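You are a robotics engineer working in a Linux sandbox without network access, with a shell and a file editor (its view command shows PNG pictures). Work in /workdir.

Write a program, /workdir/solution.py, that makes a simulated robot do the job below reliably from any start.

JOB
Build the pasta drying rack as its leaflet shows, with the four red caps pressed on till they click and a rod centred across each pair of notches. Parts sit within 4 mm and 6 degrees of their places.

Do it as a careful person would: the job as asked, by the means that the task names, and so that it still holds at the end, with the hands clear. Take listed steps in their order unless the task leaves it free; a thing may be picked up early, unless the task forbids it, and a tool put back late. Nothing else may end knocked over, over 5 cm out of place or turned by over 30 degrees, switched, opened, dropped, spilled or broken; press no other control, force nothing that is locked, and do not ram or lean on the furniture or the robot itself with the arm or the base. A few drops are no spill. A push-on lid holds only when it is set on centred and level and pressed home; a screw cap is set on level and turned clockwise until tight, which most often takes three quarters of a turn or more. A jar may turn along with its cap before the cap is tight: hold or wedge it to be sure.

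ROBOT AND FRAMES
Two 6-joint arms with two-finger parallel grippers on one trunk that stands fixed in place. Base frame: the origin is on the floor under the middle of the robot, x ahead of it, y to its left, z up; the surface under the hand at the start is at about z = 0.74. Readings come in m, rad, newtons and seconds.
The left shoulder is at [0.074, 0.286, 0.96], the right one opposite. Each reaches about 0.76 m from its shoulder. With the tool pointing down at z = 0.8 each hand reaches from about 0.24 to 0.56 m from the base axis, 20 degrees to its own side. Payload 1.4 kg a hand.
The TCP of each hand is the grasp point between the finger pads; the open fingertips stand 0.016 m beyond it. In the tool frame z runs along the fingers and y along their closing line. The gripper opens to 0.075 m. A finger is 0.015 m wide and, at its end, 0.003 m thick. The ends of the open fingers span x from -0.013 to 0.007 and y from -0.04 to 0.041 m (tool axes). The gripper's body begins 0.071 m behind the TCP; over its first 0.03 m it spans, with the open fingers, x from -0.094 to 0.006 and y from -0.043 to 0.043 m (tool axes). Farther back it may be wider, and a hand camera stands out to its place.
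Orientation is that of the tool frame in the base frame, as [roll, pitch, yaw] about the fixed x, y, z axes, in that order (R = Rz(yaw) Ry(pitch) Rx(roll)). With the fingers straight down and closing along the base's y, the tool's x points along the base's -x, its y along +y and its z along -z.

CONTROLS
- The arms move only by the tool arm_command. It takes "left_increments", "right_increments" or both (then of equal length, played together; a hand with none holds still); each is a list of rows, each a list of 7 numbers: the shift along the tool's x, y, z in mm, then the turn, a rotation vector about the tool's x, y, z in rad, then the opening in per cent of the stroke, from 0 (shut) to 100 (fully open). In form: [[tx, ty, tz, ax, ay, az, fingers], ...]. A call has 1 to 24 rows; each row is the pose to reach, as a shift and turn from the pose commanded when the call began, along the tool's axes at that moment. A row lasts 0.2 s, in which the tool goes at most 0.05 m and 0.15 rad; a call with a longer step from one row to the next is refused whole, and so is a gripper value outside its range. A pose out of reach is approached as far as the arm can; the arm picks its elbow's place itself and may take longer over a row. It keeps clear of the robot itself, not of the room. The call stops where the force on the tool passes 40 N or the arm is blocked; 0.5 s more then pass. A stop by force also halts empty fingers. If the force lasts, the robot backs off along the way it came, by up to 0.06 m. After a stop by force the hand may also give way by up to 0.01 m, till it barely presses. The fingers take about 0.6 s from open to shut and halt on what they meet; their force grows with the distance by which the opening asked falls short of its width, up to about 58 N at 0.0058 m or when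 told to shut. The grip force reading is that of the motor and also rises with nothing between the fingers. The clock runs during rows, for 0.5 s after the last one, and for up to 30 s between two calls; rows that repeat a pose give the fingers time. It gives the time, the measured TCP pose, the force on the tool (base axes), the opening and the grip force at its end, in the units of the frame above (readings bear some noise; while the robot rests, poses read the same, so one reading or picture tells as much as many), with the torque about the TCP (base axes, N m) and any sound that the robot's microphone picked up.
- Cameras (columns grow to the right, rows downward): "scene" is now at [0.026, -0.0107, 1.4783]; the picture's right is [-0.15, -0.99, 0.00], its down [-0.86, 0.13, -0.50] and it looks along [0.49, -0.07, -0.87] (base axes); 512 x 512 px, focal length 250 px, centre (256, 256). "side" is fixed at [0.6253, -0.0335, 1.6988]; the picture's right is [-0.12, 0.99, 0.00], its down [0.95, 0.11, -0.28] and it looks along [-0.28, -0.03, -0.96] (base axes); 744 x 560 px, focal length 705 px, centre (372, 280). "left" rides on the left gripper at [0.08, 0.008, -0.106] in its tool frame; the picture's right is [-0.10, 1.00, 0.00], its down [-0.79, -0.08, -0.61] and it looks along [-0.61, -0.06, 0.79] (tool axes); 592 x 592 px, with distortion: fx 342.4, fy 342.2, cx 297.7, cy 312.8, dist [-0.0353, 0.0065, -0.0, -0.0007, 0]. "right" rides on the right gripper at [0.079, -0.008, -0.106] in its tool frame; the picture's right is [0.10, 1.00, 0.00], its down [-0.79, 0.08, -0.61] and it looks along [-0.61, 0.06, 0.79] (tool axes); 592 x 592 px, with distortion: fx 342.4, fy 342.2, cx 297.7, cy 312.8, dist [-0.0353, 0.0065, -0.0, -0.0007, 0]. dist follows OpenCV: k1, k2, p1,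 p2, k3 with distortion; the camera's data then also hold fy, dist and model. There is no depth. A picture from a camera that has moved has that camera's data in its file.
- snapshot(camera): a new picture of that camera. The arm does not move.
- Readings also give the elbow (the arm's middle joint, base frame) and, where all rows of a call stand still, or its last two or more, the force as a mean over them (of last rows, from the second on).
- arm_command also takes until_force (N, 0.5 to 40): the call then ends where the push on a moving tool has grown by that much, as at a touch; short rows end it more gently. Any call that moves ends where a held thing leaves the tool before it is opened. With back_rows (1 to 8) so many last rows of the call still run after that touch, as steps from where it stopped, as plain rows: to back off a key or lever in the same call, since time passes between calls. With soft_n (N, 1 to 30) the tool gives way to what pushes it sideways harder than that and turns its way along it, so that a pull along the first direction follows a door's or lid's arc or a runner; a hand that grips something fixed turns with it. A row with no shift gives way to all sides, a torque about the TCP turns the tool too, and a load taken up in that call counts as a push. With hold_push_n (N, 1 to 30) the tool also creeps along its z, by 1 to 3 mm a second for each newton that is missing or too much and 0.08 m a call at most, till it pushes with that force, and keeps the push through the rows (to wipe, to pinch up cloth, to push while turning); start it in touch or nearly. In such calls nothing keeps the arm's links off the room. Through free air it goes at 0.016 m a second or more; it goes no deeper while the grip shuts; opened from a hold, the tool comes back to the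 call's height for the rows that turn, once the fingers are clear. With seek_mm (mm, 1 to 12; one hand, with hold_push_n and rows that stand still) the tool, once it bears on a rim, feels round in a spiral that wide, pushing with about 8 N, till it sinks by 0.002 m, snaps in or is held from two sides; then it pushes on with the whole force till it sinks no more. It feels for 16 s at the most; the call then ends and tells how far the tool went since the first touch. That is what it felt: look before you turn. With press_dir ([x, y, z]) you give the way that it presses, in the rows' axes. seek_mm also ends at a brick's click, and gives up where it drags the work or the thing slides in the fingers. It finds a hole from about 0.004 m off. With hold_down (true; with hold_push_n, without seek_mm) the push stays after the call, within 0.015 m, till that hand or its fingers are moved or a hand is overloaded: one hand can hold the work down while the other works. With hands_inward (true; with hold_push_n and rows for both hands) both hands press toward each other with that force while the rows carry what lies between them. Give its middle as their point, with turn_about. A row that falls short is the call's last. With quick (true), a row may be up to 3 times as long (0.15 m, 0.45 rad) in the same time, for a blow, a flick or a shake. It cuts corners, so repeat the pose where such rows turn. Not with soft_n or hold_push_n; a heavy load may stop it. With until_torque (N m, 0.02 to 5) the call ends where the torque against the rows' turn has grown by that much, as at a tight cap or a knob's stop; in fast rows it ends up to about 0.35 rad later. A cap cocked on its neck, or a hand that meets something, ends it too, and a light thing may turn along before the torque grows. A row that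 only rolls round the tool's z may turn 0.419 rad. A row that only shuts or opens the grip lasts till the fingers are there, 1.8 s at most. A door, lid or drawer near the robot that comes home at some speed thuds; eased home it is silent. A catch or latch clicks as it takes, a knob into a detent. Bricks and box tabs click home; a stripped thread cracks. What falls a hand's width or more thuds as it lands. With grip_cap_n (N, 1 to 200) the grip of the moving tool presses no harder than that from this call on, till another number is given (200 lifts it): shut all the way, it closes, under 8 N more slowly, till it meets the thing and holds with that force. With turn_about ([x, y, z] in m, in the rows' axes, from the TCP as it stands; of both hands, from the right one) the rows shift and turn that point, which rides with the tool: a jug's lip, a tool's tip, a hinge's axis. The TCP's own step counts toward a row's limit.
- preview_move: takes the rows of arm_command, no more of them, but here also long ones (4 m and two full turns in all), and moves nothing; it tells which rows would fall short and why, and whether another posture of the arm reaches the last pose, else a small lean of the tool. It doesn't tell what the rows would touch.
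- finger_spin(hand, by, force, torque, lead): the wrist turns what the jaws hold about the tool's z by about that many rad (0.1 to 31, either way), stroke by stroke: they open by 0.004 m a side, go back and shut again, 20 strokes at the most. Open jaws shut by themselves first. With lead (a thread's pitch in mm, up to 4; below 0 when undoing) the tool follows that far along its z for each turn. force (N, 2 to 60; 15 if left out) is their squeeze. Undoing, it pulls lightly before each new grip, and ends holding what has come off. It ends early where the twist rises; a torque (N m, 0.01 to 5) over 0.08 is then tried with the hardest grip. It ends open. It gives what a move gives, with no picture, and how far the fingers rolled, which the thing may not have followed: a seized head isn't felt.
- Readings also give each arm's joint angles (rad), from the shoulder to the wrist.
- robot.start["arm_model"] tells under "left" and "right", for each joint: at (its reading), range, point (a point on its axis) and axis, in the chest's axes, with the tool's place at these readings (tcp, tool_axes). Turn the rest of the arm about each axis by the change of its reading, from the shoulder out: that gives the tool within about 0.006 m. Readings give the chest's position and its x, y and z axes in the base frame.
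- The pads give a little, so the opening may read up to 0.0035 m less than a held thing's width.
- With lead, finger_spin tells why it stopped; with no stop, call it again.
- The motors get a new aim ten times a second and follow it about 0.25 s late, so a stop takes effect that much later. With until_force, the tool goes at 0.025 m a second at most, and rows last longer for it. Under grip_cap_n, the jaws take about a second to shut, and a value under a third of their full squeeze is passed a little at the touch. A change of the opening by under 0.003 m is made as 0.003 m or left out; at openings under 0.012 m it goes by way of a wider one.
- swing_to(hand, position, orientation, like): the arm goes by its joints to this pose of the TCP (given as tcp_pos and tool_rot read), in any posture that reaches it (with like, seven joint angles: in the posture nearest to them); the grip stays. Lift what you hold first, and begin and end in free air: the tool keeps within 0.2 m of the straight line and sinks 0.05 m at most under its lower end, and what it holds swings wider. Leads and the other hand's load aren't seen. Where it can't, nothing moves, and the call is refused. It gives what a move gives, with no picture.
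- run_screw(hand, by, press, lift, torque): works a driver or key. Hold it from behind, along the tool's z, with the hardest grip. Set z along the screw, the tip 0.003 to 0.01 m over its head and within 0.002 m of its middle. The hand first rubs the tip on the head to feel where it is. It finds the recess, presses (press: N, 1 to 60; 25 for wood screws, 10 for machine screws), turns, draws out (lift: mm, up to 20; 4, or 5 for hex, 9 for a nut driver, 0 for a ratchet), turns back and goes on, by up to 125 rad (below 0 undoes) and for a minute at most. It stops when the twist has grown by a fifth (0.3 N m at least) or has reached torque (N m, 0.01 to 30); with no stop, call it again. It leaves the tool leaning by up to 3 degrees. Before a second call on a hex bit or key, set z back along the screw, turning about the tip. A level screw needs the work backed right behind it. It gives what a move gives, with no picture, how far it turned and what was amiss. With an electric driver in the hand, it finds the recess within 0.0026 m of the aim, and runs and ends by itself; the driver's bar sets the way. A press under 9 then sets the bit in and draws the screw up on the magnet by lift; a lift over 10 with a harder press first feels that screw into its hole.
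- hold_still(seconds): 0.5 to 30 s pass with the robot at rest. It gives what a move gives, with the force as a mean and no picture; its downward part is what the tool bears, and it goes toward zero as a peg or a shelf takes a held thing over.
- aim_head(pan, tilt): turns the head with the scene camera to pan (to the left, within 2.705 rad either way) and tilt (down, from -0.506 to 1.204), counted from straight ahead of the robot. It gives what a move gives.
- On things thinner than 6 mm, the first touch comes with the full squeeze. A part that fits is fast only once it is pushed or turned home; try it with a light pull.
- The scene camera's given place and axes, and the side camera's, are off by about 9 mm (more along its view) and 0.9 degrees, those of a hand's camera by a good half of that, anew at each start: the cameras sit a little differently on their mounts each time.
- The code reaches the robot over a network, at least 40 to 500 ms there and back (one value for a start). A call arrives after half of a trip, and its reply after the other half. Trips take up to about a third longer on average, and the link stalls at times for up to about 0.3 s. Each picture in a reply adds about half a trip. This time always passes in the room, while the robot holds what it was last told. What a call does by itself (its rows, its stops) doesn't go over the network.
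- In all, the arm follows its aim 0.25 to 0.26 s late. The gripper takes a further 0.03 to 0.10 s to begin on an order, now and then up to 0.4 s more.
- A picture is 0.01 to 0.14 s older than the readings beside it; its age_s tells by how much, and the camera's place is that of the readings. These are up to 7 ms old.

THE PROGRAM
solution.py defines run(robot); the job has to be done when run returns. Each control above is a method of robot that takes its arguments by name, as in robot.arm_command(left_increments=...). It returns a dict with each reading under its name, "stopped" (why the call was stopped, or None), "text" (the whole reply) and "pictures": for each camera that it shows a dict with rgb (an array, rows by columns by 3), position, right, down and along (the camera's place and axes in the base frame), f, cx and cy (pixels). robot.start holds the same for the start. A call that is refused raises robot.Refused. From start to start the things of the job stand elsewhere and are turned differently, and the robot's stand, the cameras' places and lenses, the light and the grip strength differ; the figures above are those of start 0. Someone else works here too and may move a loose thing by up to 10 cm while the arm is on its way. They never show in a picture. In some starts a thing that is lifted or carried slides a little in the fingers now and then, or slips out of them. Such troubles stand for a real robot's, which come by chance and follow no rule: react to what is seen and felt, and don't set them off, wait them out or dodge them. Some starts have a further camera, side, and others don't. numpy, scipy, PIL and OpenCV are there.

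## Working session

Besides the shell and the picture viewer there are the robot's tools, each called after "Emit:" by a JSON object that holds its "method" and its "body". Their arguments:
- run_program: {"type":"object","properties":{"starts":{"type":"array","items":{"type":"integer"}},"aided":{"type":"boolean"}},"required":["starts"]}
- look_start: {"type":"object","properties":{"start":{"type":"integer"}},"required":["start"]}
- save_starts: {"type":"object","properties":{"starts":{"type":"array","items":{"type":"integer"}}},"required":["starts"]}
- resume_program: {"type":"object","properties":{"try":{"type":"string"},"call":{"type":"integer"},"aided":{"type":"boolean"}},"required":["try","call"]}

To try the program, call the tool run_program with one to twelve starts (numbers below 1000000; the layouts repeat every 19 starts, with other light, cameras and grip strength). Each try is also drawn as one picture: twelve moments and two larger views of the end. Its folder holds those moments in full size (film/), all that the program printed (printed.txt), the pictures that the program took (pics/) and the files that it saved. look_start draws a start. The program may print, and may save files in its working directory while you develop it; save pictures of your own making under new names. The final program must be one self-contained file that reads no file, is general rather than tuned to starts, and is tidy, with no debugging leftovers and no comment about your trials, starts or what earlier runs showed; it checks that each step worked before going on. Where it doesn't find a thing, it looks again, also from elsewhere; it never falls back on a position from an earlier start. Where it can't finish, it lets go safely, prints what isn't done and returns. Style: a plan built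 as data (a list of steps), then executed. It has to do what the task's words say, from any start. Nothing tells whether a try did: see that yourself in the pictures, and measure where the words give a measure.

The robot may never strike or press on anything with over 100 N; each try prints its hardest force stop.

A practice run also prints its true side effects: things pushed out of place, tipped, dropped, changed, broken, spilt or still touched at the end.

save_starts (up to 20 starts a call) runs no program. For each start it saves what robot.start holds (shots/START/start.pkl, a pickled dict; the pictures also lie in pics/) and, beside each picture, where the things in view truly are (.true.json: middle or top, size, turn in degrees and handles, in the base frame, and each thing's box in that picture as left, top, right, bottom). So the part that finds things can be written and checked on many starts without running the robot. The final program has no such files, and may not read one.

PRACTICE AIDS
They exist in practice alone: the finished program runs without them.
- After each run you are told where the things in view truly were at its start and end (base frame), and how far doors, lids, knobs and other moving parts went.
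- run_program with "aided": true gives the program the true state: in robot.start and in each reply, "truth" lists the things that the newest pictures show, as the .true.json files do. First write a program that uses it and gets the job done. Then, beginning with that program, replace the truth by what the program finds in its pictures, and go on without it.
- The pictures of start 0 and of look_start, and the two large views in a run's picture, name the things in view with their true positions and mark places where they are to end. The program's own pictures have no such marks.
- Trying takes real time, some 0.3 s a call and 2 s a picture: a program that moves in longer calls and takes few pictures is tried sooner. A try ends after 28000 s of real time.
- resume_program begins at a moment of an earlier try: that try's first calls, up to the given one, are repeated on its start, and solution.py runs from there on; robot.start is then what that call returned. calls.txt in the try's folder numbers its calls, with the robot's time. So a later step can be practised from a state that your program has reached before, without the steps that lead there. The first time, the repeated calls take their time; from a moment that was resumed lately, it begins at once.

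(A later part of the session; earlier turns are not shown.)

```bash
cd /workdir; cat tmp/n.sh; ls runs/032_start73 | head -20; for d in runs/03[12]_start* runs/029_start*; do echo -n "$(basename $d) "; bash tmp/n.sh $(basename $d) | grep -h "sightings" | tr -d "',"| sed 's/.*sightings//' | tr '\n' ' '; echo; done
```

```text
#!/bin/bash
# n.sh RUN [grep-v pattern]
grep -v -E "steer|${2:-zzzz}" /workdir/runs/$1/notes.txt | tr -d ',' | sed 's/\.0\b//g; s/  */ /g; s/opening.*//' | cut -c1-150 | awk '{n=$1; if(n==p){$1=""; printf " |%s",$0} else {printf "\n%s",$0}; p=n}'; echo
calls.txt
film
film.png
log.pkl
notes.txt
pics
printed.txt
solution.py
state00.pkl
state01.pkl
state02.pkl
state03.pkl
state04.pkl
state05.pkl
state06.pkl
state07.pkl
state08.pkl
state09.pkl
state10.pkl
state11.pkl
031_start57  [r r r r r l l l l l l] | errors [0.1 0.1 0.1 0.1 0.1 0.1 0.1 0.1 0.1 0.1 0.1] | rail ([352.4 -87.1] 0.91) ([259 -41.9] 0.88) | rod ([409.6 95.1] 0.79) ([424 230.1] 0.84) ([412.3 122.3] 0.83) ([415.1 149.3] 0.84) ([418 176.3] 0.82) ([421.1 203.2] 0.83) | post ([370.9 -331.7] 0.76) ([524.9 -305.2] 0.79) ([473.5 -314.1] 0.75) ([422.1 -322.9] 0.72) | cap ([386.1 292.4] 0.64) ([281.1 -229.8] 1) ([231.8 -238.1] 0.99) ([247.3 -305.9] 1) | cap ([281.1 -229.8] 1) ([231.8 -238.1] 0.99) ([247.3 -305.9] 0.99) ([386.1 292.4] 0.64) | cap ([281.1 -229.8] 1) ([231.8 -238.2] 0.99) ([247.3 -305.9] 0.99) ([597.3 -210.3] 0.98) | truth rail[-0.5 0.3 0.2] rail[-0.5 1 0.3] rod[1.5 0.6 -0.3] rod[3 0.7 -0.3] rod[1.1 0.8 0.4] rod[1.7 0.8 0.4] rod[2.4 0.8 0.2] rod[2.2 0.7 -0.2] | ===== 1 bring the caps within reach clock 55.2 cpu 46.33 | ===== 2 bring the rails within reach clock 55.2 cpu 53.88 | ===== 3 fit the far left post clock 55.2 cpu 55.11 | choice right -0.55 [371 -331.8 767.4] tilt 36 spin 6.11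 
031_start58  [r r r r r l l l l] | errors [0.1 0.1 0.1 0.1 0.1 0.1 0.1 0.1 0.1] | rail ([356.2 -99.5] 0.92) ([292 -81.7] 0.87) | rod ([347.2 89.7] 0.81) ([344.8 116.8] 0.8) ([336.2 225.1] 0.86) ([342.6 143.9] 0.82) ([340.4 170.9] 0.82) ([338.2 198] 0.8) | post ([387.8 -268] 0.71) ([542.4 -292.1] 0.76) ([439.4 -276] 0.69) ([490.8 -284] 0.72) | cap ([377.3 291.6] 0.68) ([267.3 -258.7] 1) ([296.9 -314.7] 1) ([397.7 -365] 0.99) | cap ([267.3 -258.7] 1) ([296.8 -314.7] 1) ([397.7 -365] 0.99) ([377.3 291.6] 0.68) | cap ([267.3 -258.7] 1) ([296.8 -314.8] 1) ([397.7 -365.1] 0.99) ([645.5 -315.2] 1) | truth rail[0.4 -0.3 0] rail[-0.1 -0.2 0.2] rod[0.1 0.4 -0.4] rod[0.4 0.5 0.2] rod[1.6 1.7 -0.6] rod[0.9 0.5 0.1] rod[0.4 0.6 0.1] rod[0.9 1.6 -0. | ===== 1 bring the caps within reach clock 52.7 cpu 46.63 | ===== 2 bring the rails within reach clock 52.7 cpu 52.94 | ===== 3 fit the far left post clock 52.7 cpu 54.58 | choice right -0.60 [387.9 -268 767.2] tilt 40 spin 0.17 
031_start59  [r r r r l l l l l l] | errors [0.3 0.3 2.1 0.2 0.1 0.1 0.1 0.1 0.1 0.2] | errors [0.1 0.1 0.1 0.1 0.1 0.1 0.1 0.1 0.2] | rail ([345.6 -77.2] 0.9) ([264.7 12.1] 0.87) | rod ([459.4 80.1] 0.76) ([468.1 215.7] 0.83) ([461.1 107.1] 0.75) ([462.7 134.3] 0.79) ([464.7 161.5] 0.81) ([466.2 188.5] 0.81) | post ([424.9 -271.1] 0.71) ([477 -267.2] 0.72) ([581.6 -259.6] 0.67) ([529 -263.1] 0.67) | cap ([385.4 286.9] 0.7) ([363.4 -302] 0.99) ([253.2 -291.2] 1) ([601.7 -80.4] 1) | cap ([363.3 -302] 0.99) ([253.2 -291.2] 1) ([601.6 -80.4] 1) ([385.3 286.9] 0.68) | cap ([363.4 -302.1] 0.99) ([253.3 -291.2] 1) ([601.7 -80.5] 1) ([623.7 -204.7] 1) | truth rail[-0.2 -1.1 0.1] rail[-0.5 -0.7 0.2] rod[-0.1 -0.1 0] rod[-0.3 0.7 -0.2] rod[-0.3 0.1 0.2] rod[-0.7 0.3 0.5] rod[-0.7 0.5 0.2] rod[-0.2 | ===== 1 bring the caps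 within reach clock 54.4 cpu 48.25 | layover right -0.84 [601.7 -80.5 740.5] tilt 32 spin 0.35 [259.8 -166.8 739.9] 
031_start60  [r r r r r r l l l l l l] | errors [0.4 2.4 0.3 0.1 0.1 0.3 0.1 0.2 0.1 0.1 0.1 0.1] | errors [0.1 0.1 0.1 0.1 0.1 0.1 0.2 0.1 0.1 0.1 0.1] | rail ([343.6 -39.2] 0.92) ([278.3 -75.2] 0.85) | rod ([497.9 135.6] 0.82) ([498.1 162.6] 0.82) ([498.7 189.8] 0.82) ([500.3 271.6] 0.85) ([499.2 216.9] 0.8) ([499.7 244.2] 0.83) | post ([403.6 -227.3] 0.75) ([455.7 -230.6] 0.71) ([559.9 -237.3] 0.69) ([507.8 -233.9] 0.72) | cap ([396.4 334.7] 0.66) ([325 -227.5] 1) ([405.5 -316.6] 0.97) ([609.6 -59.3] 1) | cap ([324.9 -227.5] 1) ([405.4 -316.6] 0.97) ([609.4 -59.3] 1) ([396.4 334.8] 0.67) | cap ([324.8 -227.5] 1) ([405.4 -316.7] 0.97) ([609.4 -59.4] 1) ([608.3 -148] 1) | truth rail[-0.7 0.9 0.1] rail[-0.5 1.4 0.2] rod[0.4 0.8 -0.5] rod[0.1 0.9 -0.1] rod[1 1 -0.1] rod[0.8 1.8 -0.5] rod[0.9 1.1 -0.1] rod[0.8 1.4 -0. | ===== 1 bring the caps within reach clock 51.9 cpu 48.41 | layover right -0.86 [609.4 -59.4 740.5] tilt 32 spin 0.35 [287.2 81.2 739.8] 
031_start61  [r r r r r l l l l l l] | errors [0.1 0.1 0.1 0.1 0. 0. 0.1 0.1 0.1 0.1 0.1] | rail ([349.5 -83.4] 0.92) ([246.9 -32.3] 0.86) | rod ([499.5 89.2] 0.82) ([496 116.3] 0.85) ([492.9 143.2] 0.84) ([483.7 223.9] 0.88) ([489.7 170.1] 0.86) ([486.9 197] 0.86) | post ([389 -291.8] 0.7) ([545.4 -284.5] 0.78) ([441.1 -289.4] 0.69) ([493.1 -286.9] 0.75) | cap ([383.2 292.9] 0.71) ([315.3 -275.2] 1) ([237.8 -233.6] 1) ([563.5 -206.2] 1) | cap ([315.2 -275.3] 1) ([237.7 -233.7] 1) ([563.3 -206.2] 1) ([383 292.9] 0.71) | cap ([315.3 -275.3] 1) ([237.7 -233.7] 1) ([563.3 -206.3] 1) ([603.8 -316.9] 0.98) | truth rail[-0.9 0.5 0.2] rail[-0.5 1 0.3] rod[1.5 -0.6 -0.3] rod[1 0.4 0.3] rod[1 0.4 0.4] rod[2 0.1 -0.4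] rod[0.9 0.3 0.5] rod[2.2 0.2 -0.1] pos | ===== 1 bring the caps within reach clock 66.9 cpu 47.32 | ===== 2 bring the rails within reach clock 66.9 cpu 53.72 | ===== 3 fit the far left post clock 66.9 cpu 55.2 | choice right -0.53 [389.1 -291.9 767.3] tilt 36 spin 0.00 
031_start62  [r r r l l l l] | errors [0.1 0.1 0.1 0.1 0.1 0.2 0.1] | rail ([351.1 -9.6] 0.91) ([285.3 32] 0.88) | rod ([460.7 160.3] 0.75) ([459.3 187.4] 0.82) ([455 295.8] 0.8) ([458.6 214.6] 0.86) ([457.8 241.8] 0.84) ([456 268.8] 0.8) | post ([389.8 -201.5] 0.69) ([545.7 -208.2] 0.75) ([441.5 -203.7] 0.69) ([493.6 -206] 0.66) | cap ([375.7 355.1] 0.67) ([263.1 -145.4] 1) ([475.7 -264.8] 1) ([258.4 -247.1] 0.98) | cap ([263 -145.5] 1) ([475.6 -264.8] 1) ([258.3 -247.1] 0.98) ([375.7 355] 0.67) | cap ([263 -145.5] 1) ([475.7 -264.8] 1) ([258.4 -247.1] 0.98) ([554.5 -284.3] 1) | truth rail[-0 -0.1 0.2] rail[-0.5 -0.2 0.3] rod[0.3 0.6 0.3] rod[-0.3 0.7 1.1] rod[-1.1 1.3 0.3] rod[-0.2 1 0.9] rod[-0.1 1.1 0.8] rod[-0.9 1.2 0 | ===== 1 bring the caps within reach clock 52.2 cpu 45.27 | ===== 2 bring the rails within reach clock 52.2 cpu 52.25 | ===== 3 fit the far left post clock 52.2 cpu 53.65 | choice left -0.86 [389.9 -201.5 767.5] tilt 44 spin 5.24 
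031_start63  [r r r r r l l l] | errors [0.2 0.2 0.2 0.1 0.1 0.1 0.1 0.1] | rail ([343.5 -87.6] 0.89) ([269.7 -83.5] 0.87) | rod ([386.6 91.8] 0.79) ([415.1 224.2] 0.82) ([392 118.5] 0.79) ([397.8 145] 0.83) ([403.6 171.4] 0.82) ([409.2 197.9] 0.77) | post ([379.4 -271.3] 0.73) ([535.9 -271.4] 0.76) ([431.5 -271.3] 0.72) ([483.8 -271.3] 0.7) | cap ([365.1 294.4] 0.7) ([386.8 -337.8] 1) ([595.4 -310.8] 0.99) ([584.8 -62.3] 1) | cap ([386.7 -337.7] 1) ([595.3 -310.7] 0.99) ([584.7 -62.3] 1) ([365 294.4] 0.7) | cap ([386.7 -337.7] 1) ([595.4 -310.7] 0.99) ([584.6 -62.2] 1) ([585 -352.8] 0.99) | truth rail[-0.7 0.8 0.2] rail[-0.7 1.6 0.2] rod[1 1.4 -0.4] rod[1.7 1.8 -0.2] rod[0.6 1.2 0.7] rod[0.6 1.6 0.6] rod[1.7 2 0.6] rod[1.4 1.5 0.4] p | ===== 1 bring the caps within reach clock 66.5 cpu 47.1 | layover right -0.86 [584.6 -62.2 740.5] tilt 28 spin 0.35 [286.1 -241.7 739.9] 
031_start64  [r r r r r l l l l l] | errors [0.1 0.1 0. 0.1 0.1 0.1 0. 0.1 0.1 0.1] | rail ([297.6 -50.3] 0.88) ([234.2 7.9] 0.85) | rod ([431.4 88.4] 0.8) ([417.9 223.5] 0.83) ([428.3 115.5] 0.77) ([425.8 142.6] 0.79) ([423.2 169.5] 0.82) ([420.2 196.5] 0.82) | post ([280.7 -276.8] 0.8) ([436.4 -260.3] 0.75) ([332.5 -271.3] 0.76) ([384.4 -265.7] 0.74) | cap ([333.6 299.1] 0.7) ([495.5 -287.1] 1) ([502.4 -349] 0.99) ([540.5 -223.3] 1) | cap ([495.3 -287.1] 1) ([502.2 -349] 0.99) ([540.3 -223.3] 1) ([333.6 299.1] 0.7) | cap ([495.4 -287.1] 1) ([502.2 -349.1] 0.99) ([540.3 -223.4] 1) ([640.1 -304.5] 1) | truth rail[-0.4 0.6 0.2] rail[-0.4 0.2 0.2] rod[0.7 -0.3 -0.4] rod[1.2 0.8 -0.2] rod[0.8 -0.2 0.4] rod[1.5 -0.2 0.3] rod[1.1 0.8 0.2] rod[1.4 0.8 | ===== 1 bring the caps within reach clock 54.8 cpu 47.68 | layover right -2.38 [640.1 -304.5 740.1] tilt 44 spin 1.05 [294.5 -216.4 739.9] 
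031_start65  [r r r r l l] | errors [0. 0.1 0. 0.1 0.1 0.1] | rail ([336.4 -78.9] 0.9) ([409.9 -127.3] 0.93) | rod ([518.9 47.8] 0.84) ([491.1 180.6] 0.84) ([496.3 154] 0.8) ([512.9 74.5] 0.73) ([502.1 127.5] 0.8) ([507.5 101] 0.76) | post ([438.8 -312.6] 0.7) ([595.5 -310.8] 0.77) ([490.9 -312] 0.71) ([543.1 -311.3] 0.71) | cap ([430.2 248.9] 0.61) ([339 -329.2] 1) ([385.5 -300.7] 1) ([597.8 -377.7] 1) | cap ([338.9 -329.1] 1) ([385.4 -300.7] 1) ([597.6 -377.7] 1) ([430.2 248.9] 0.61) | cap ([338.8 -329.1] 1) ([385.4 -300.7] 1) ([597.6 -377.8] 1) ([677 -354.8] 0.99) | truth rail[0.2 0.9 -0] rail[0.2 0.4 0.1] rod[0.9 0.4 -0.4] rod[1.8 1.5 -0.5] rod[0.6 0.8 -0.2] rod[1.1 1.1 0.3] rod[1.1 1.3 0.1] rod[1.1 0.7 0.1] | ===== 1 bring the caps within reach clock 53.3 cpu 46.69 | ===== 2 bring the rails within reach clock 53.3 cpu 51.53 | ===== 3 fit the far left post clock 53.3 cpu 51.7 | choice right -0.42 [438.8 -312.7 767.3] tilt 36 spin 0.00 
031_start66  [r r r l l l l l l] | errors [0.1 0.1 0.1 0.1 0. 0.1 0.1 0.1 0.2] | rail ([347.1 -32.4] 0.91) ([277.9 -25.3] 0.87) | rod ([501.3 143.3] 0.82) ([506.8 169.8] 0.78) ([512.5 196.4] 0.81) ([518.4 222.9] 0.84) ([529.9 276.1] 0.82) ([524.1 249.5] 0.75) | post ([400 -200.6] 0.73) ([452.1 -202.1] 0.73) ([504.3 -203.4] 0.72) ([556.5 -204.8] 0.7) | cap ([382.8 345.2] 0.72) ([381.5 -261] 0.99) ([459 -275] 1) ([598.3 -271.1] 1) | cap ([381.4 -261] 0.99) ([458.8 -275] 1) ([598.1 -271.1] 1) ([382.8 345.2] 0.72) | cap ([381.4 -260.9] 0.99) ([458.8 -275] 1) ([598.1 -271.1] 1) ([600.6 -109.6] 0.98) | truth rail[-0.3 -0.3 0.1] rail[-0.8 0.4 0.3] rod[1.1 0.8 -0.4] rod[0.4 0.4 -0.1] rod[0 1 -0.1] rod[0.7 0.5 -0] rod[0.9 1.9 -0.6] rod[0.3 1.2 -0.2 | ===== 1 bring the caps within reach clock 57.3 cpu 46.96 | ===== 2 bring the rails within reach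 clock 57.3 cpu 52.61 | ===== 3 fit the far left post clock 57.3 cpu 53.73 | choice right -0.76 [400 -200.7 767.3] tilt 40 spin 0.35 
032_start67  [r r r r l l l l l l] | errors [0.1 0.1 0.1 0.1 0.1 0.1 0.1 0.1 0.2 0.1] | rail ([300.3 -21.9] 0.86) ([227.6 -23.1] 0.82) | rod ([398.7 149.7] 0.81) ([400.2 176.8] 0.8) ([407 285.1] 0.86) ([402.1 203.9] 0.8) ([403.9 231.1] 0.78) ([405.3 258.2] 0.75) | post ([382.6 -241] 0.75) ([536.5 -212.9] 0.74) ([433.9 -231.6] 0.71) ([485.2 -222.2] 0.71) | cap ([328.4 -236.6] 1) ([306.7 -278.9] 0.98) ([190 -223.2] 0.99) ([557.1 52.8] 1) | truth rail[-0.1 -1.2 0.2] rail[-0 -2 0.3] rod[-0.9 0.3 -0.1] rod[-1.3 0.4 0.5] rod[-3 0.6 -0.1] rod[-1.3 0.5 0.3] rod[-2.4 0.6 0.1] rod[-2.8 0.7 | ===== 1 bring the caps within reach clock 61.7 cpu 27.12 | ===== 2 bring the rails within reach clock 61.7 cpu 32.25 | layover right -0.99 [300.6 -22.3 740] tilt 4 spin 0.00 [416.6 -13.8 768] 
032_start68  [r r r r l l l l l] | errors [0.1 0.1 0.1 0.1 0.1 0. 0.1 0.1 0.1] | rail ([348.7 -70.6] 0.92) ([270 -0.8] 0.9) | rod ([461.6 90.6] 0.79) ([483 224.3] 0.82) ([465.6 117.3] 0.77) ([470 144.1] 0.78) ([478.7 197.7] 0.81) ([474.5 170.8] 0.8) | post ([335 -289.3] 0.77) ([485.9 -329.8] 0.73) ([385.2 -302.8] 0.73) ([435.5 -316.3] 0.7) | cap ([241.3 -281.1] 1) ([580.9 -278.5] 0.99) ([623.3 -138.7] 0.97) ([618.3 -348.9] 1) | truth rail[0.1 1 0.2] rail[-0.6 1 0.2] rod[1.5 0.2 -0.3] rod[2.1 0.8 0.1] rod[0.6 -0.2 0.4] rod[1 0.6 0.2] rod[1.8 0.2 -0.1] rod[1.5 0.3 0.2] pos | ===== 1 bring the caps within reach clock 51.9 cpu 29.27 | layover right -0.83 [623.3 -138.7 740.6] tilt 32 spin 0.35 [238.8 -112 739.7] 
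032_start69  [r r r r r l l l l l l] | errors [0.1 0.2 0.1 0.1 0.1 0.1 0.1 0.1 0.1 0.1 0.1] | rail ([317.6 -19.5] 0.89) ([220 -3.5] 0.88) | rod ([333 161.5] 0.81) ([342.1 296.9] 0.9) ([334.9 188.7] 0.81) ([336.6 215.7] 0.83) ([338.4 242.8] 0.83) ([340.4 269.9] 0.83) | post ([371.9 -222.3] 0.71) ([423.8 -217.8] 0.72) ([527.7 -208.6] 0.69) ([475.8 -213.3] 0.69) | cap ([307.6 -283.4] 0.99) ([206.1 -203.2] 0.99) ([541.2 -130.2] 0.99) ([545.6 -43.8] 1) | truth rail[0 -0 0.3] rail[-0.7 -0.5 0.2] rod[-0.5 0.2 -0.5] rod[-0.6 0.6 -0.2] rod[-0.4 0.3 0] rod[-0.6 0.4 0.3] rod[-0.7 0.5 0.3] rod[-0.5 0.6 0 | ===== 1 bring the caps within reach clock 65.3 cpu 26.79 | layover right -0.44 [541.2 -130.2 740.1] tilt 16 spin 0.17 [267.2 -172.1 739.8] 
032_start70  [r r r r l l l l l l] | errors [0.1 0.1 0.1 0.1 0.1 0.1 0.1 0.1 0.1 0.1] | rail ([366.2 -52.6] 0.91) ([252.3 -113.1] 0.89) | rod ([478.1 99.5] 0.8) ([475.3 235.1] 0.84) ([477.1 126.7] 0.76) ([476.6 153.6] 0.78) ([475.8 207.9] 0.82) ([475.8 180.8] 0.78) | post ([374.3 -279.2] 0.73) ([530.5 -275.7] 0.77) ([426.3 -278] 0.72) ([478.5 -276.9] 0.7) | cap ([361.6 -207.1] 1) ([430.1 -357.5] 0.99) ([524.8 -341.6] 1) ([668.9 -328.4] 1) | truth rail[-0.2 -0.5 -0.1] rail[-0.2 -1.2 0.2] rod[-0.2 0.2 -0.3] rod[-0.7 0.7 -0.3] rod[-0.8 0.4 0.4] rod[-0.8 0.3 0] rod[-0.6 0.6 -0.3] rod[-1. | ===== 1 bring the caps within reach clock 56.8 cpu 28.29 | ===== 2 bring the rails within reach clock 56.8 cpu 32.69 | ===== 3 fit the far left post clock 56.8 cpu 33.84 | choice right -0.56 [374.4 -279.3 767.3] tilt 40 spin 0.17 
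032_start71  [r r r r r l l l l l l] | errors [0.1 0.1 0.1 0.1 0.1 0. 0.1 0.1 0.1 0.1 0.1] | rail ([351.3 -34.1] 0.91) ([247.7 -55.2] 0.87) | rod ([459.8 136.2] 0.83) ([460.2 163.4] 0.84) ([462.4 271.8] 0.84) ([460.6 190.6] 0.84) ([461.2 217.6] 0.82) ([461.7 244.7] 0.82) | post ([373.7 -206.8] 0.72) ([425.8 -209.1] 0.75) ([477.9 -211.4] 0.71) ([530.1 -213.7] 0.66) | cap ([273 -259.6] 1) ([495.6 -305.6] 0.99) ([544.4 -271.8] 1) ([576.3 -126.2] 1) | truth rail[-0.1 -1.2 0.2] rail[-0.3 -2.1 0.2] rod[-0.7 -0.5 -0.5] rod[-1 -0.3 0.2] rod[-1.7 0.2 -0.1] rod[-1.4 -0.1 0.6] rod[-1.5 -0 0.5] rod[-1. | ===== 1 bring the caps within reach clock 53.5 cpu 29.57 | ===== 2 bring the rails within reach clock 53.5 cpu 34.28 | ===== 3 fit the far left post clock 53.5 cpu 35.31 | choice right -0.76 [374 -206.9 767.3] tilt 40 spin 0.35 
032_start72  [r r r r r r l l l l l] | errors [91.7 3.5 7.7 6.4 5.1 5. 4.9 4.7 5.8 4.3 4.9] | errors [0.1 0.1 0.1 0.1 0.1 0.1 0. 0.1 0.1 0.1] | rail ([387.4 -44.6] 0.9) ([332.1 -21] 0.9) | rod ([468.4 116.7] 0.79) ([450 251.6] 0.84) ([464.2 143.8] 0.78) ([457.1 197.6] 0.85) ([460.6 170.7] 0.81) ([453.6 224.6] 0.85) | post ([431.7 -246.6] 0.7) ([484 -245.5] 0.71) ([588.4 -243.5] 0.67) ([536.1 -244.4] 0.7) | cap ([322.7 -304.1] 0.99) ([600.4 -86.8] 1) ([573.2 -315.7] 0.99) ([663.9 -331.8] 1) | truth rail[-0 0.3 0.3] rail[-0.4 0.3 0.4] rod[0.9 0.3 -0.4] rod[0.6 2 0.2] rod[0 0.6 0.5] rod[0.3 1.7 0.5] rod[0.6 0.7 0.6] rod[-0.1 1.8 0.5] pos | ===== 1 bring the caps within reach clock 56 cpu 29.61 | layover right -0.74 [600.4 -86.8 740.3] tilt 28 spin 0.35 [393.7 -320.6 739.9] 
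032_start73  [r r r r r r] | TROUBLE find the parts the base is not seen well enough  [r r r r r r r l l] | errors [0.1 0.1 0.1 0.1 0.1 0.1 0.1 0.2 0.5] | rail ([359 -114.1] 0.91) ([272.7 -130] 0.9) | rod ([393.3 55.2] 0.78) ([387.6 81.7] 0.78) ([366 188.1] 0.79) ([382.4 108.4] 0.8) ([376.6 134.9] 0.8) ([371.3 161.7] 0.79) | post ([544.5 -354.6] 0.72) ([387.8 -353.6] 0.68) ([492.3 -354.2] 0.7) ([440.3 -354.1] 0.65) | cap ([241.9 -289.4] 1) ([367.4 -270.1] 1) ([304.4 -390.4] 0.98) ([611.8 -204] 1) | truth rail[-1.1 -1.2 0.2] rail[-0.7 -1 0.2] rod[-1.6 -0.3 -0.2] rod[-2.2 0.1 0.3] rod[-2.8 0.5 -0.3] rod[-2.4 -0.2 0.4] rod[-3.2 0.3 0.3] rod[-2. | ===== 1 bring the caps within reach clock 119.5 cpu 29.33 | layover right -0.73 [611.8 -204 740.1] tilt 24 spin 0.17 [298.7 -317.7 739.8] 
032_start74  [r r r r l l l l l] | errors [0.1 0.1 0.1 0.2 0.2 0.3 0.1 0.1 0.1] | rail ([361.9 -44.3] 0.92) ([290.7 -19.3] 0.85) | rod ([443.6 116.9] 0.79) ([443.2 252.6] 0.8) ([443.3 143.9] 0.75) ([443.3 171.1] 0.79) ([443 198.3] 0.78) ([443.1 225.5] 0.83) | post ([385.1 -254.9] 0.72) ([541.4 -249.1] 0.74) ([437.1 -253] 0.7) ([489.3 -251] 0.71) | cap ([406.4 -338.5] 1) ([461.1 -323.8] 1) ([640.2 -199.9] 0.99) ([680.8 -280.7] 0.99) | truth rail[0.2 -0.3 0.2] rail[-0.5 -0.1 0.2] rod[-0.2 0.8 -0.1] rod[0.5 1.4 -0.1] rod[0.3 0.8 0.2] rod[0.1 1 0.1] rod[-0.3 1.2 0.1] rod[0.6 1.3 - | ===== 1 bring the caps within reach clock 64.2 cpu 28.19 | ===== 2 bring the rails within reach clock 64.2 cpu 31.44 | ===== 3 fit the far left post clock 64.2 cpu 32.46 | choice right -0.74 [385.4 -255.1 767.4] tilt 40 spin 0.17 
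032_start75  [r r r r r l l l l l l] | errors [0.1 0.1 0.1 0.1 0.1 0.1 0.1 0.1 0. 0.1 0.1] | rail ([369.3 -81.1] 0.93) ([280.7 -83.4] 0.88) | rod ([496.4 94] 0.81) ([520.5 227.5] 0.83) ([500.9 120.9] 0.79) ([505.9 147.5] 0.78) ([510.6 174.1] 0.82) ([515.6 200.8] 0.86) | post ([368.2 -255.5] 0.75) ([420.2 -258.2] 0.71) ([524.4 -263.7] 0.73) ([472.3 -260.9] 0.74) | cap ([320.3 -341.7] 0.96) ([247.1 -252.8] 1) ([237.4 -312.7] 0.99) ([605.1 -121] 0.98) | truth rail[0.4 -1.1 0.1] rail[-0.3 -1.5 0.2] rod[-0.4 0.1 -0.5] rod[-1.1 0.9 -0.1] rod[-0.2 1 0.4] rod[-0.5 0.7 0.2] rod[-1.2 1.4 0.3] rod[-0.6 1 | ===== 1 bring the caps within reach clock 55.7 cpu 28.98 | layover right -0.77 [605.1 -121 740.3] tilt 28 spin 0.00 [384.6 -326.8 740] 
032_start76  [r r r r r l l l l l l] | errors [0.1 0.1 0.1 0. 0. 0.1 0.1 0.1 0.1 0.1 0.1] | rail ([352.4 -86.8] 0.91) ([259 -41.6] 0.88) | rod ([409.6 95.5] 0.84) ([423.8 230.2] 0.85) ([412.1 122.6] 0.81) ([415 149.6] 0.86) ([417.8 176.5] 0.83) ([420.8 203.3] 0.84) | post ([371 -331.4] 0.71) ([524.9 -304.8] 0.78) ([473.6 -313.7] 0.74) ([422.3 -322.5] 0.7) | cap ([281.3 -229.7] 1) ([232.1 -238.1] 0.99) ([247.6 -305.8] 0.99) ([597.3 -209.7] 0.99) | truth rail[-0.5 0.3 0.2] rail[-0.3 0.9 0.3] rod[1.5 0.6 -0.4] rod[2.9 0.5 -0.1] rod[0.9 0.7 0.5] rod[1.6 0.7 0.5] rod[2.3 0.7 0.4] rod[2.1 0.6 0. | ===== 1 bring the caps within reach clock 52.6 cpu 29.05 | ===== 2 bring the rails within reach clock 52.6 cpu 35.31 | ===== 3 fit the far left post clock 52.6 cpu 36.44 | choice right -0.55 [371.1 -331.5 767.3] tilt 36 spin 6.11 
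032_start77  [r r r r r r l l l l l] | errors [0. 0.1 0.1 0.1 0.1 0.1 0.1 0.1 0. 0.1 0.1] | rail ([354.9 -97.5] 0.91) ([290.8 -80] 0.86) | rod ([345 91.6] 0.77) ([342.3 118.7] 0.77) ([332.5 226.8] 0.82) ([340.2 145.8] 0.8) ([337.3 172.8] 0.82) ([336 199.9] 0.81) | post ([387.4 -265.6] 0.71) ([541.8 -288.8] 0.78) ([438.9 -273.3] 0.69) ([490.4 -281.1] 0.72) | cap ([267 -257.1] 0.99) ([296.8 -313] 0.99) ([398.1 -362.8] 0.98) ([645.5 -311.3] 1) | truth rail[0.3 -0.3 0.1] rail[-0.2 -0.2 0.2] rod[0.2 0.2 -0.2] rod[0.4 0.3 0.4] rod[1 1.4 -0.4] rod[1.1 0.4 0.2] rod[0 0.4 0.3] rod[1.6 1.5 -0.1] | ===== 1 bring the caps within reach clock 59.2 cpu 28.42 | ===== 2 bring the rails within reach clock 59.2 cpu 32.91 | ===== 3 fit the far left post clock 59.2 cpu 34.1 | choice right -0.61 [387.6 -265.7 767.3] tilt 40 spin 0.17 
032_start78  [r r r l l l l l l] | errors [0.1 0.1 0.2 0.1 0.1 0.1 0. 0.1 0.1] | rail ([347.8 -75.8] 0.91) ([266.4 13] 0.9) | rod ([460.6 82.4] 0.82) ([462 109.5] 0.81) ([468.4 217.8] 0.86) ([463.6 136.5] 0.8) ([465.3 163.6] 0.85) ([466.9 190.7] 0.86) | post ([428.2 -269] 0.74) ([480.2 -264.6] 0.72) ([584.4 -256.1] 0.7) ([532.2 -260.4] 0.68) | cap ([366.8 -300.2] 0.99) ([256.7 -290] 1) ([603.6 -77.2] 1) ([626.4 -201.4] 0.99) | truth rail[-0.1 -1.1 0.1] rail[-0.4 -0.6 0.3] rod[0.1 -0 -0.3] rod[-0.3 0.2 0.4] rod[-0.2 0.6 -0.2] rod[-0.5 0.2 0.1] rod[-0.7 0.3 0.2] rod[0.1 0 | ===== 1 bring the caps within reach clock 58.4 cpu 30.38 | layover right -0.81 [603.6 -77.2 740.4] tilt 32 spin 0.35 [282.3 -136.4 739.9] 
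029_start38  [r r r r r r l l l l l l] | errors [0.1 0.1 0.1 0.1 0.1 0.1 0.1 0.1 0. 0.1 0.1 0.1] | rail ([352.2 -87.9] 0.92) ([258.8 -42.7] 0.88) | rod ([409 94.8] 0.8) ([423.1 229.5] 0.83) ([411.8 121.7] 0.77) ([414.5 148.7] 0.78) ([417.4 175.6] 0.81) ([420.4 202.6] 0.85) | post ([370.5 -332.1] 0.76) ([524.4 -305.5] 0.79) ([473.1 -314.4] 0.76) ([421.7 -323.2] 0.73) | cap ([385.1 291.7] 0.64) ([280.8 -230.4] 1) ([231.6 -238.7] 1) ([247.1 -306.4] 1) | cap ([280.8 -230.4] 1) ([231.5 -238.7] 1) ([247.1 -306.4] 1) ([385.2 291.7] 0.64) | cap ([280.8 -230.5] 1) ([231.6 -238.8] 1) ([247.1 -306.4] 1) ([596.8 -210.5] 0.97) | truth rail[-0.5 0.3 0.2] rail[-0.4 1 0.3] rod[1.5 0.7 -0.1] rod[2.8 0.5 -0.2] rod[1.1 0.6 0.2] rod[1.6 0.6 0.2] rod[2.4 0.6 0.1] rod[2.3 0.6 -0.1 | ===== 1 bring the caps within reach clock 53.5 cpu 41.62 | ===== 2 bring the rails within reach clock 53.5 cpu 46.84 | ===== 3 fit the far left post clock 53.5 cpu 47.7 | choice right -0.55 [370.6 -332.2 767.2] tilt 36 spin 6.11 
029_start39  [r r r r r r l l l l l] | errors [0.1 0.1 0.1 0.1 0. 0.1 0.1 0. 0.1 0.1 0.1] | rail ([356.5 -97.9] 0.92) ([292.2 -80.4] 0.86) | rod ([346.4 91.3] 0.81) ([343.7 118.4] 0.83) ([334.8 226.3] 0.89) ([341.5 145.3] 0.8) ([339 172.3] 0.83) ([336.7 199.3] 0.83) | post ([388.9 -266.1] 0.7) ([543.5 -289.4] 0.77) ([440.4 -273.8] 0.68) ([492 -281.7] 0.72) | cap ([375.5 293] 0.73) ([268.5 -257.5] 0.99) ([298.3 -313.3] 0.98) ([399.4 -363.1] 0.99) | cap ([268.4 -257.5] 0.99) ([298.2 -313.3] 0.98) ([399.3 -363.2] 0.99) ([375.8 293.2] 0.66) | cap ([268.4 -257.5] 0.99) ([298.1 -313.3] 0.98) ([399.3 -363.2] 0.98) ([646.9 -312] 1) | truth rail[0.3 -0.2 0.2] rail[-0.1 -0.1 0.2] rod[0.2 0.5 -0.1] rod[0.3 0.5 0.5] rod[1.8 1.5 -0.4] rod[1 0.5 0.3] rod[0.3 0.5 0.3] rod[0.9 1.5 -0. | ===== 1 bring the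 caps within reach clock 56.5 cpu 42.84 | ===== 2 bring the rails within reach clock 56.5 cpu 47.4 | ===== 3 fit the far left post clock 56.5 cpu 48.48 | choice right -0.60 [389 -266.1 767.2] tilt 40 spin 0.17 
029_start40  [r r r r r l l l l l] | errors [0.1 0.1 0.1 0.2 0.1 0.1 0.2 0.1 0.1 0.1] | rail ([347.4 -77.6] 0.91) ([266.1 11.3] 0.88) | rod ([460.4 80.2] 0.78) ([462.1 107.4] 0.76) ([468.7 215.6] 0.86) ([463.6 134.5] 0.78) ([465.4 161.6] 0.8) ([466.9 188.6] 0.79) | post ([427.3 -270.8] 0.73) ([479.3 -266.6] 0.71) ([583.5 -258.5] 0.68) ([531.4 -262.5] 0.67) | cap ([386.1 286.5] 0.68) ([255.8 -291.5] 0.99) ([365.9 -301.9] 1) ([603.3 -79.6] 1) | cap ([255.8 -291.5] 0.99) ([365.9 -301.9] 1) ([603.2 -79.5] 1) ([386 286.5] 0.68) | cap ([255.8 -291.5] 0.99) ([365.9 -301.9] 1) ([603.2 -79.5] 1) ([625.7 -203.7] 1) | truth rail[-0.2 -1 0] rail[-0.4 -0.6 0.2] rod[-0.1 -0.1 -0.2] rod[-0.4 0.2 0.3] rod[-0.3 0.6 -0.4] rod[-0.7 0.3 0.3] rod[-0.9 0.4 0.2] rod[-0.2 0 | ===== 1 bring the caps within reach clock 55.8 cpu 41.76 | layover right -0.81 [603.2 -79.5 740.8] tilt 32 spin 0.35 [281.9 -138 739.9] 
029_start41  [r r r r l l l l l l] | errors [0.1 0.1 0.1 0.1 0. 0.1 0.1 0.1 0.1 0.2] | rail ([342.9 -39.6] 0.91) ([277.5 -75.5] 0.84) | rod ([497.2 135.1] 0.79) ([497.5 162.2] 0.76) ([498.5 189.3] 0.74) ([498.9 216.4] 0.76) ([500.1 270.8] 0.79) ([499.3 243.6] 0.73) | post ([402.8 -227.7] 0.71) ([454.8 -231] 0.69) ([507.1 -234.8] 0.7) ([559 -237.9] 0.69) | cap ([396.6 334.8] 0.74) ([323.9 -227.8] 1) ([404.3 -317.1] 0.99) ([608.8 -59.9] 1) | cap ([323.8 -227.7] 1) ([404.2 -317.1] 0.99) ([608.6 -60] 1) ([396.6 334.8] 0.75) | cap ([323.9 -227.8] 1) ([404.4 -317.1] 0.99) ([608.6 -59.9] 1) ([607.4 -148.6] 1) | truth rail[-0.9 0.8 0.3] rail[-0.6 1.2 0.2] rod[0.1 1 -0.4] rod[-0.3 1.1 -0] rod[0.9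 1.2 -0] rod[0.6 1.3 0.1] rod[0.5 1.8 -0.3] rod[0.3 1.5 -0.1] | ===== 1 bring the caps within reach clock 54.6 cpu 42.4 | layover right -0.85 [608.6 -59.9 741] tilt 32 spin 0.35 [287 81.2 739.9] 
029_start44  [r r r r r l l l] | errors [0.2 0.1 0.1 0.1 0.1 0.1 0.2 0.1] | rail ([342.9 -88] 0.9) ([269.2 -83.8] 0.87) | rod ([386.2 91.4] 0.79) ([414.9 223.7] 0.82) ([391.7 117.7] 0.73) ([397.6 144.3] 0.73) ([409.3 197.3] 0.77) ([403.3 170.8] 0.74) | post ([378.4 -271.9] 0.72) ([534.7 -272.3] 0.74) ([430.6 -271.9] 0.72) ([482.7 -272.1] 0.69) | cap ([365 293.9] 0.63) ([385.7 -338.3] 1) ([594 -311.6] 1) ([584.3 -63.2] 1) | cap ([385.6 -338.3] 1) ([593.9 -311.5] 1) ([584.1 -63.2] 1) ([364.8 293.9] 0.63) | cap ([385.5 -338.2] 1) ([593.8 -311.5] 1) ([584.1 -63.2] 1) ([583.5 -353.6] 0.99) | truth rail[-0.7 0.8 0.1] rail[-0.6 1.5 0.2] rod[0.9 1.6 -0.1] rod[1.5 1.8 -0.1] rod[0.6 0.9 0.1] rod[0.6 1.4 0.1] rod[1.7 1.4 -0.1] rod[1.6 1.9 0 | ===== 1 bring the caps within reach clock 53.5 cpu 42.06 | layover right -0.87 [584.1 -63.2 740.7] tilt 32 spin 0.35 [285.1 -242.1 739.9] 
029_start46  [r r r r l l l] | errors [0.1 0.1 0.1 0.1 0.1 0.1 0.1] | rail ([408.6 -127.3] 0.91) ([335.1 -78.8] 0.89) | rod ([517.8 47.5] 0.79) ([489.8 180.3] 0.79) ([511.8 74.1] 0.7) ([500.6 127.3] 0.76) ([506.2 100.8] 0.74) ([495 153.8] 0.76) | post ([437.8 -312.9] 0.68) ([594.6 -311.2] 0.77) ([490.1 -312.4] 0.69) ([542.2 -311.7] 0.69) | cap ([429.7 249] 0.59) ([337.9 -329.3] 0.98) ([384.6 -301] 0.99) ([597 -378.1] 0.99) | cap ([337.7 -329.3] 0.99) ([384.5 -300.9] 0.99) ([596.8 -378.1] 0.99) ([429.7 249] 0.6) | cap ([337.7 -329.3] 0.99) ([384.5 -301] 0.99) ([596.7 -378.1] 0.99) ([676.2 -355.3] 1) | truth rail[0.2 0.4 0] rail[0.1 0.9 0.1] rod[0.8 0.5 -0.2] rod[1.4 1.6 -0.1] rod[1.1 1.2 0.3] rod[0.6 1.5 0.5] rod[0.8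 0.8 0.5] rod[0.3 1 0.2] pos | ===== 1 bring the caps within reach clock 51.9 cpu 40.53 | ===== 2 bring the rails within reach clock 51.9 cpu 45.05 | ===== 3 fit the far left post clock 51.9 cpu 45.2 | choice right -0.42 [437.8 -313 767.3] tilt 36 spin 0.00 
029_start47  [r r r r r l l l l l l] | errors [0.4 3.3 0.2 0.1 0.3 0.1 0.1 0.1 0.1 0.1 0.1] | errors [0.1 0.1 0.1 0.1 0. 0.1 0.1 0.1 0.1 0.1] | rail ([347.3 -31.5] 0.9) ([278 -24.5] 0.83) | rod ([501 144.5] 0.76) ([506.3 171] 0.7) ([512.1 197.6] 0.77) ([529 277.2] 0.8) ([517.7 224.1] 0.76) ([523.2 250.7] 0.72) | post ([400.8 -199.9] 0.7) ([453.1 -201.2] 0.71) ([505.2 -202.5] 0.7) ([557.4 -203.8] 0.67) | cap ([382.6 346.2] 0.68) ([382.5 -260.2] 0.99) ([459.9 -274.1] 0.99) ([599.6 -270] 1) | cap ([382.4 -260.2] 1) ([459.8 -274.1] 0.99) ([599.4 -270] 1) ([382.6 346.2] 0.68) | cap ([382.4 -260.2] 0.99) ([459.8 -274.1] 0.99) ([599.4 -270] 1) ([601.2 -108.3] 0.99) | truth rail[-0.3 -0.3 0.2] rail[-0.8 0.5 0.2] rod[1 1 -0.4] rod[0.2 0.5 0.2] rod[-0.1 1.1 0.1] rod[0.6 1.8 -0.2] rod[0.4 0.7 0.3] rod[-0.1 1.3 -0. | ===== 1 bring the caps within reach clock 55.1 cpu 42.72 | ===== 2 bring the rails within reach clock 55.1 cpu 46.72 | ===== 3 fit the far left post clock 55.1 cpu 47.47 | choice right -0.76 [400.9 -200 767.4] tilt 40 spin 0.35 
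029_start48  [r r r r r l l l l l l] | errors [0.1 0. 0.1 0.1 0.1 0.1 0.1 0.1 0.1 0.1 0.1] | rail ([299.7 -21.7] 0.86) ([227.1 -22.9] 0.84) | rod ([398.4 149.8] 0.81) ([399.6 177.1] 0.77) ([406.4 285.2] 0.85) ([401.5 204.2] 0.82) ([403.3 231.2] 0.82) ([404.9 258.2] 0.8) | post ([382.4 -240.8] 0.73) ([536.1 -212.6] 0.74) ([433.6 -231.5] 0.7) ([484.9 -222] 0.71) | cap ([326.9 347] 0.66) ([328.1 -236.4] 0.99) ([306.5 -278.7] 0.98) ([189.7 -222.9] 0.99) | cap ([328 -236.4] 0.99) ([306.4 -278.7] 0.98) ([189.7 -222.9] 0.99) ([326.9 347] 0.66) | cap ([328.1 -236.4] 0.99) ([306.5 -278.7] 0.98) ([189.7 -223.1] 0.99) ([556.8 52.9] 1) | truth rail[-0.1 -1.2 0.2] rail[0.1 -2.1 0.3] rod[-0.8 0.2 -0.4] rod[-1.4 0.4 0.6] rod[-3.1 0.5 -0.3] rod[-1.4 0.6 0.7] rod[-2.5 0.6 0.4] rod[-2.7 | ===== 1 bring the caps within reach clock 53.9 cpu 40.66 | ===== 2 bring the rails within reach clock 53.9 cpu 45.59 | layover right -0.99 [300.2 -22.2 740] tilt 4 spin 0.00 [416.3 -13.6 767.8] 
029_start50  [r r r r r l l l l l l] | errors [0.1 0.1 0.1 0.1 0.1 0.1 0.1 0.1 0.1 0.1 0.1] | rail ([317.6 -21] 0.89) ([220 -4.9] 0.87) | rod ([333.3 160] 0.79) ([335 187.1] 0.75) ([342.4 295.2] 0.88) ([337 214.1] 0.78) ([338.8 241.2] 0.8) ([340.6 268.2] 0.84) | post ([370.9 -224] 0.72) ([422.7 -219.6] 0.69) ([526.6 -210.7] 0.69) ([474.6 -215.1] 0.69) | cap ([326.9 349.5] 0.67) ([306.5 -284.8] 0.97) ([205.2 -204.3] 0.96) ([545.1 -46.1] 1) | cap ([306.4 -284.8] 0.98) ([205.1 -204.3] 0.96) ([545 -46.1] 1) ([326.9 349.6] 0.7) | cap ([306.4 -284.8] 0.97) ([205.2 -204.3] 0.95) ([545 -46.1] 1) ([540.3 -132.4] 0.99) | truth rail[0 -0.1 0.2] rail[-0.6 -0.5 0.2] rod[-0.5 0.2 -0.2] rod[-0.7 0.3 0.7] rod[-0.8 0.4 -0.1] rod[-0.6 0.3 0.3] rod[-0.7 0.4 0.6] rod[-0.8 0 | ===== 1 bring the caps within reach clock 55.8 cpu 40.51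 | layover right -0.61 [545 -46.1 740.8] tilt 24 spin 0.35 [266.4 -173.5 739.9] 
029_start51 
029_start55  [r r r r l l l l] | errors [0.1 0.1 0.1 0.1 0.1 0.1 0.1 0.1] | rail ([363.7 -45.8] 0.92) ([292.5 -20.8] 0.87) | rod ([445.9 115.2] 0.8) ([445.1 251] 0.85) ([445.4 169.6] 0.78) ([445.3 142.4] 0.74) ([445.3 223.8] 0.84) ([445.2 196.7] 0.79) | post ([386.5 -256.5] 0.74) ([542.8 -250.8] 0.73) ([438.6 -254.6] 0.71) ([490.7 -252.7] 0.71) | cap ([378.4 301.8] 0.67) ([462.2 -325.4] 1) ([407.6 -340] 1) ([641.7 -202] 0.98) | cap ([462 -325.4] 1) ([407.4 -340] 1) ([641.5 -202] 0.98) ([378.4 301.9] 0.67) | cap ([462 -325.4] 1) ([407.4 -340] 1) ([641.5 -201.9] 0.98) ([682 -282.6] 1) | truth rail[0.1 -0.3 0.1] rail[-0.5 -0.1 0.1] rod[0.2 0.7 -0.2] rod[0.4 1.5 -0.3] rod[0.3 1.1 0.1] rod[0.4 0.9 0.2] rod[0.8 1.4 -0.3] rod[-0.1 1.3 | ===== 1 bring the caps within reach clock 60.1 cpu 42.27 | ===== 2 bring the rails within reach clock 60.1 cpu 45.6 | ===== 3 fit the far left post clock 60.1 cpu 46.64 | choice right -0.75 [386.6 -256.5 767.3] tilt 40 spin 0.17 
029_start56  [r r r l l l l l] | errors [0.1 0. 0.1 0.1 0.1 0.1 0.1 0.1] | rail ([368.4 -81.2] 0.93) ([279.8 -83.6] 0.88) | rod ([495.4 93.9] 0.8) ([519.5 227.3] 0.8) ([500.1 120.5] 0.77) ([504.9 147.2] 0.77) ([509.7 173.8] 0.85) ([514.6 200.6] 0.82) | post ([367 -255.8] 0.74) ([419.1 -258.5] 0.69) ([523.3 -263.9] 0.69) ([471.1 -261.2] 0.73) | cap ([382.7 295.4] 0.7) ([319 -341.9] 0.98) ([245.9 -253] 1) ([236.1 -312.9] 0.98) | cap ([319 -341.9] 0.98) ([245.9 -253] 1) ([236.1 -312.9] 0.98) ([382.7 295.4] 0.7) | cap ([319 -341.9] 0.98) ([245.9 -253] 1) ([236.2 -312.9] 0.97) ([603.9 -121.2] 0.98) | truth rail[0.5 -1.2 -0] rail[-0.3 -1.6 0.2] rod[-0.4 0.2 -0.2] rod[-1 0.9 0.2] rod[-0 0.8 0] rod[-0.5 0.5 0.1] rod[-1.1 1.3 0.2] rod[-0.5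 1.1 0.1 | ===== 1 bring the caps within reach clock 57.1 cpu 41.09 | layover right -0.77 [603.9 -121.2 740.5] tilt 28 spin 0.00 [383.4 -326.9 740] 
```

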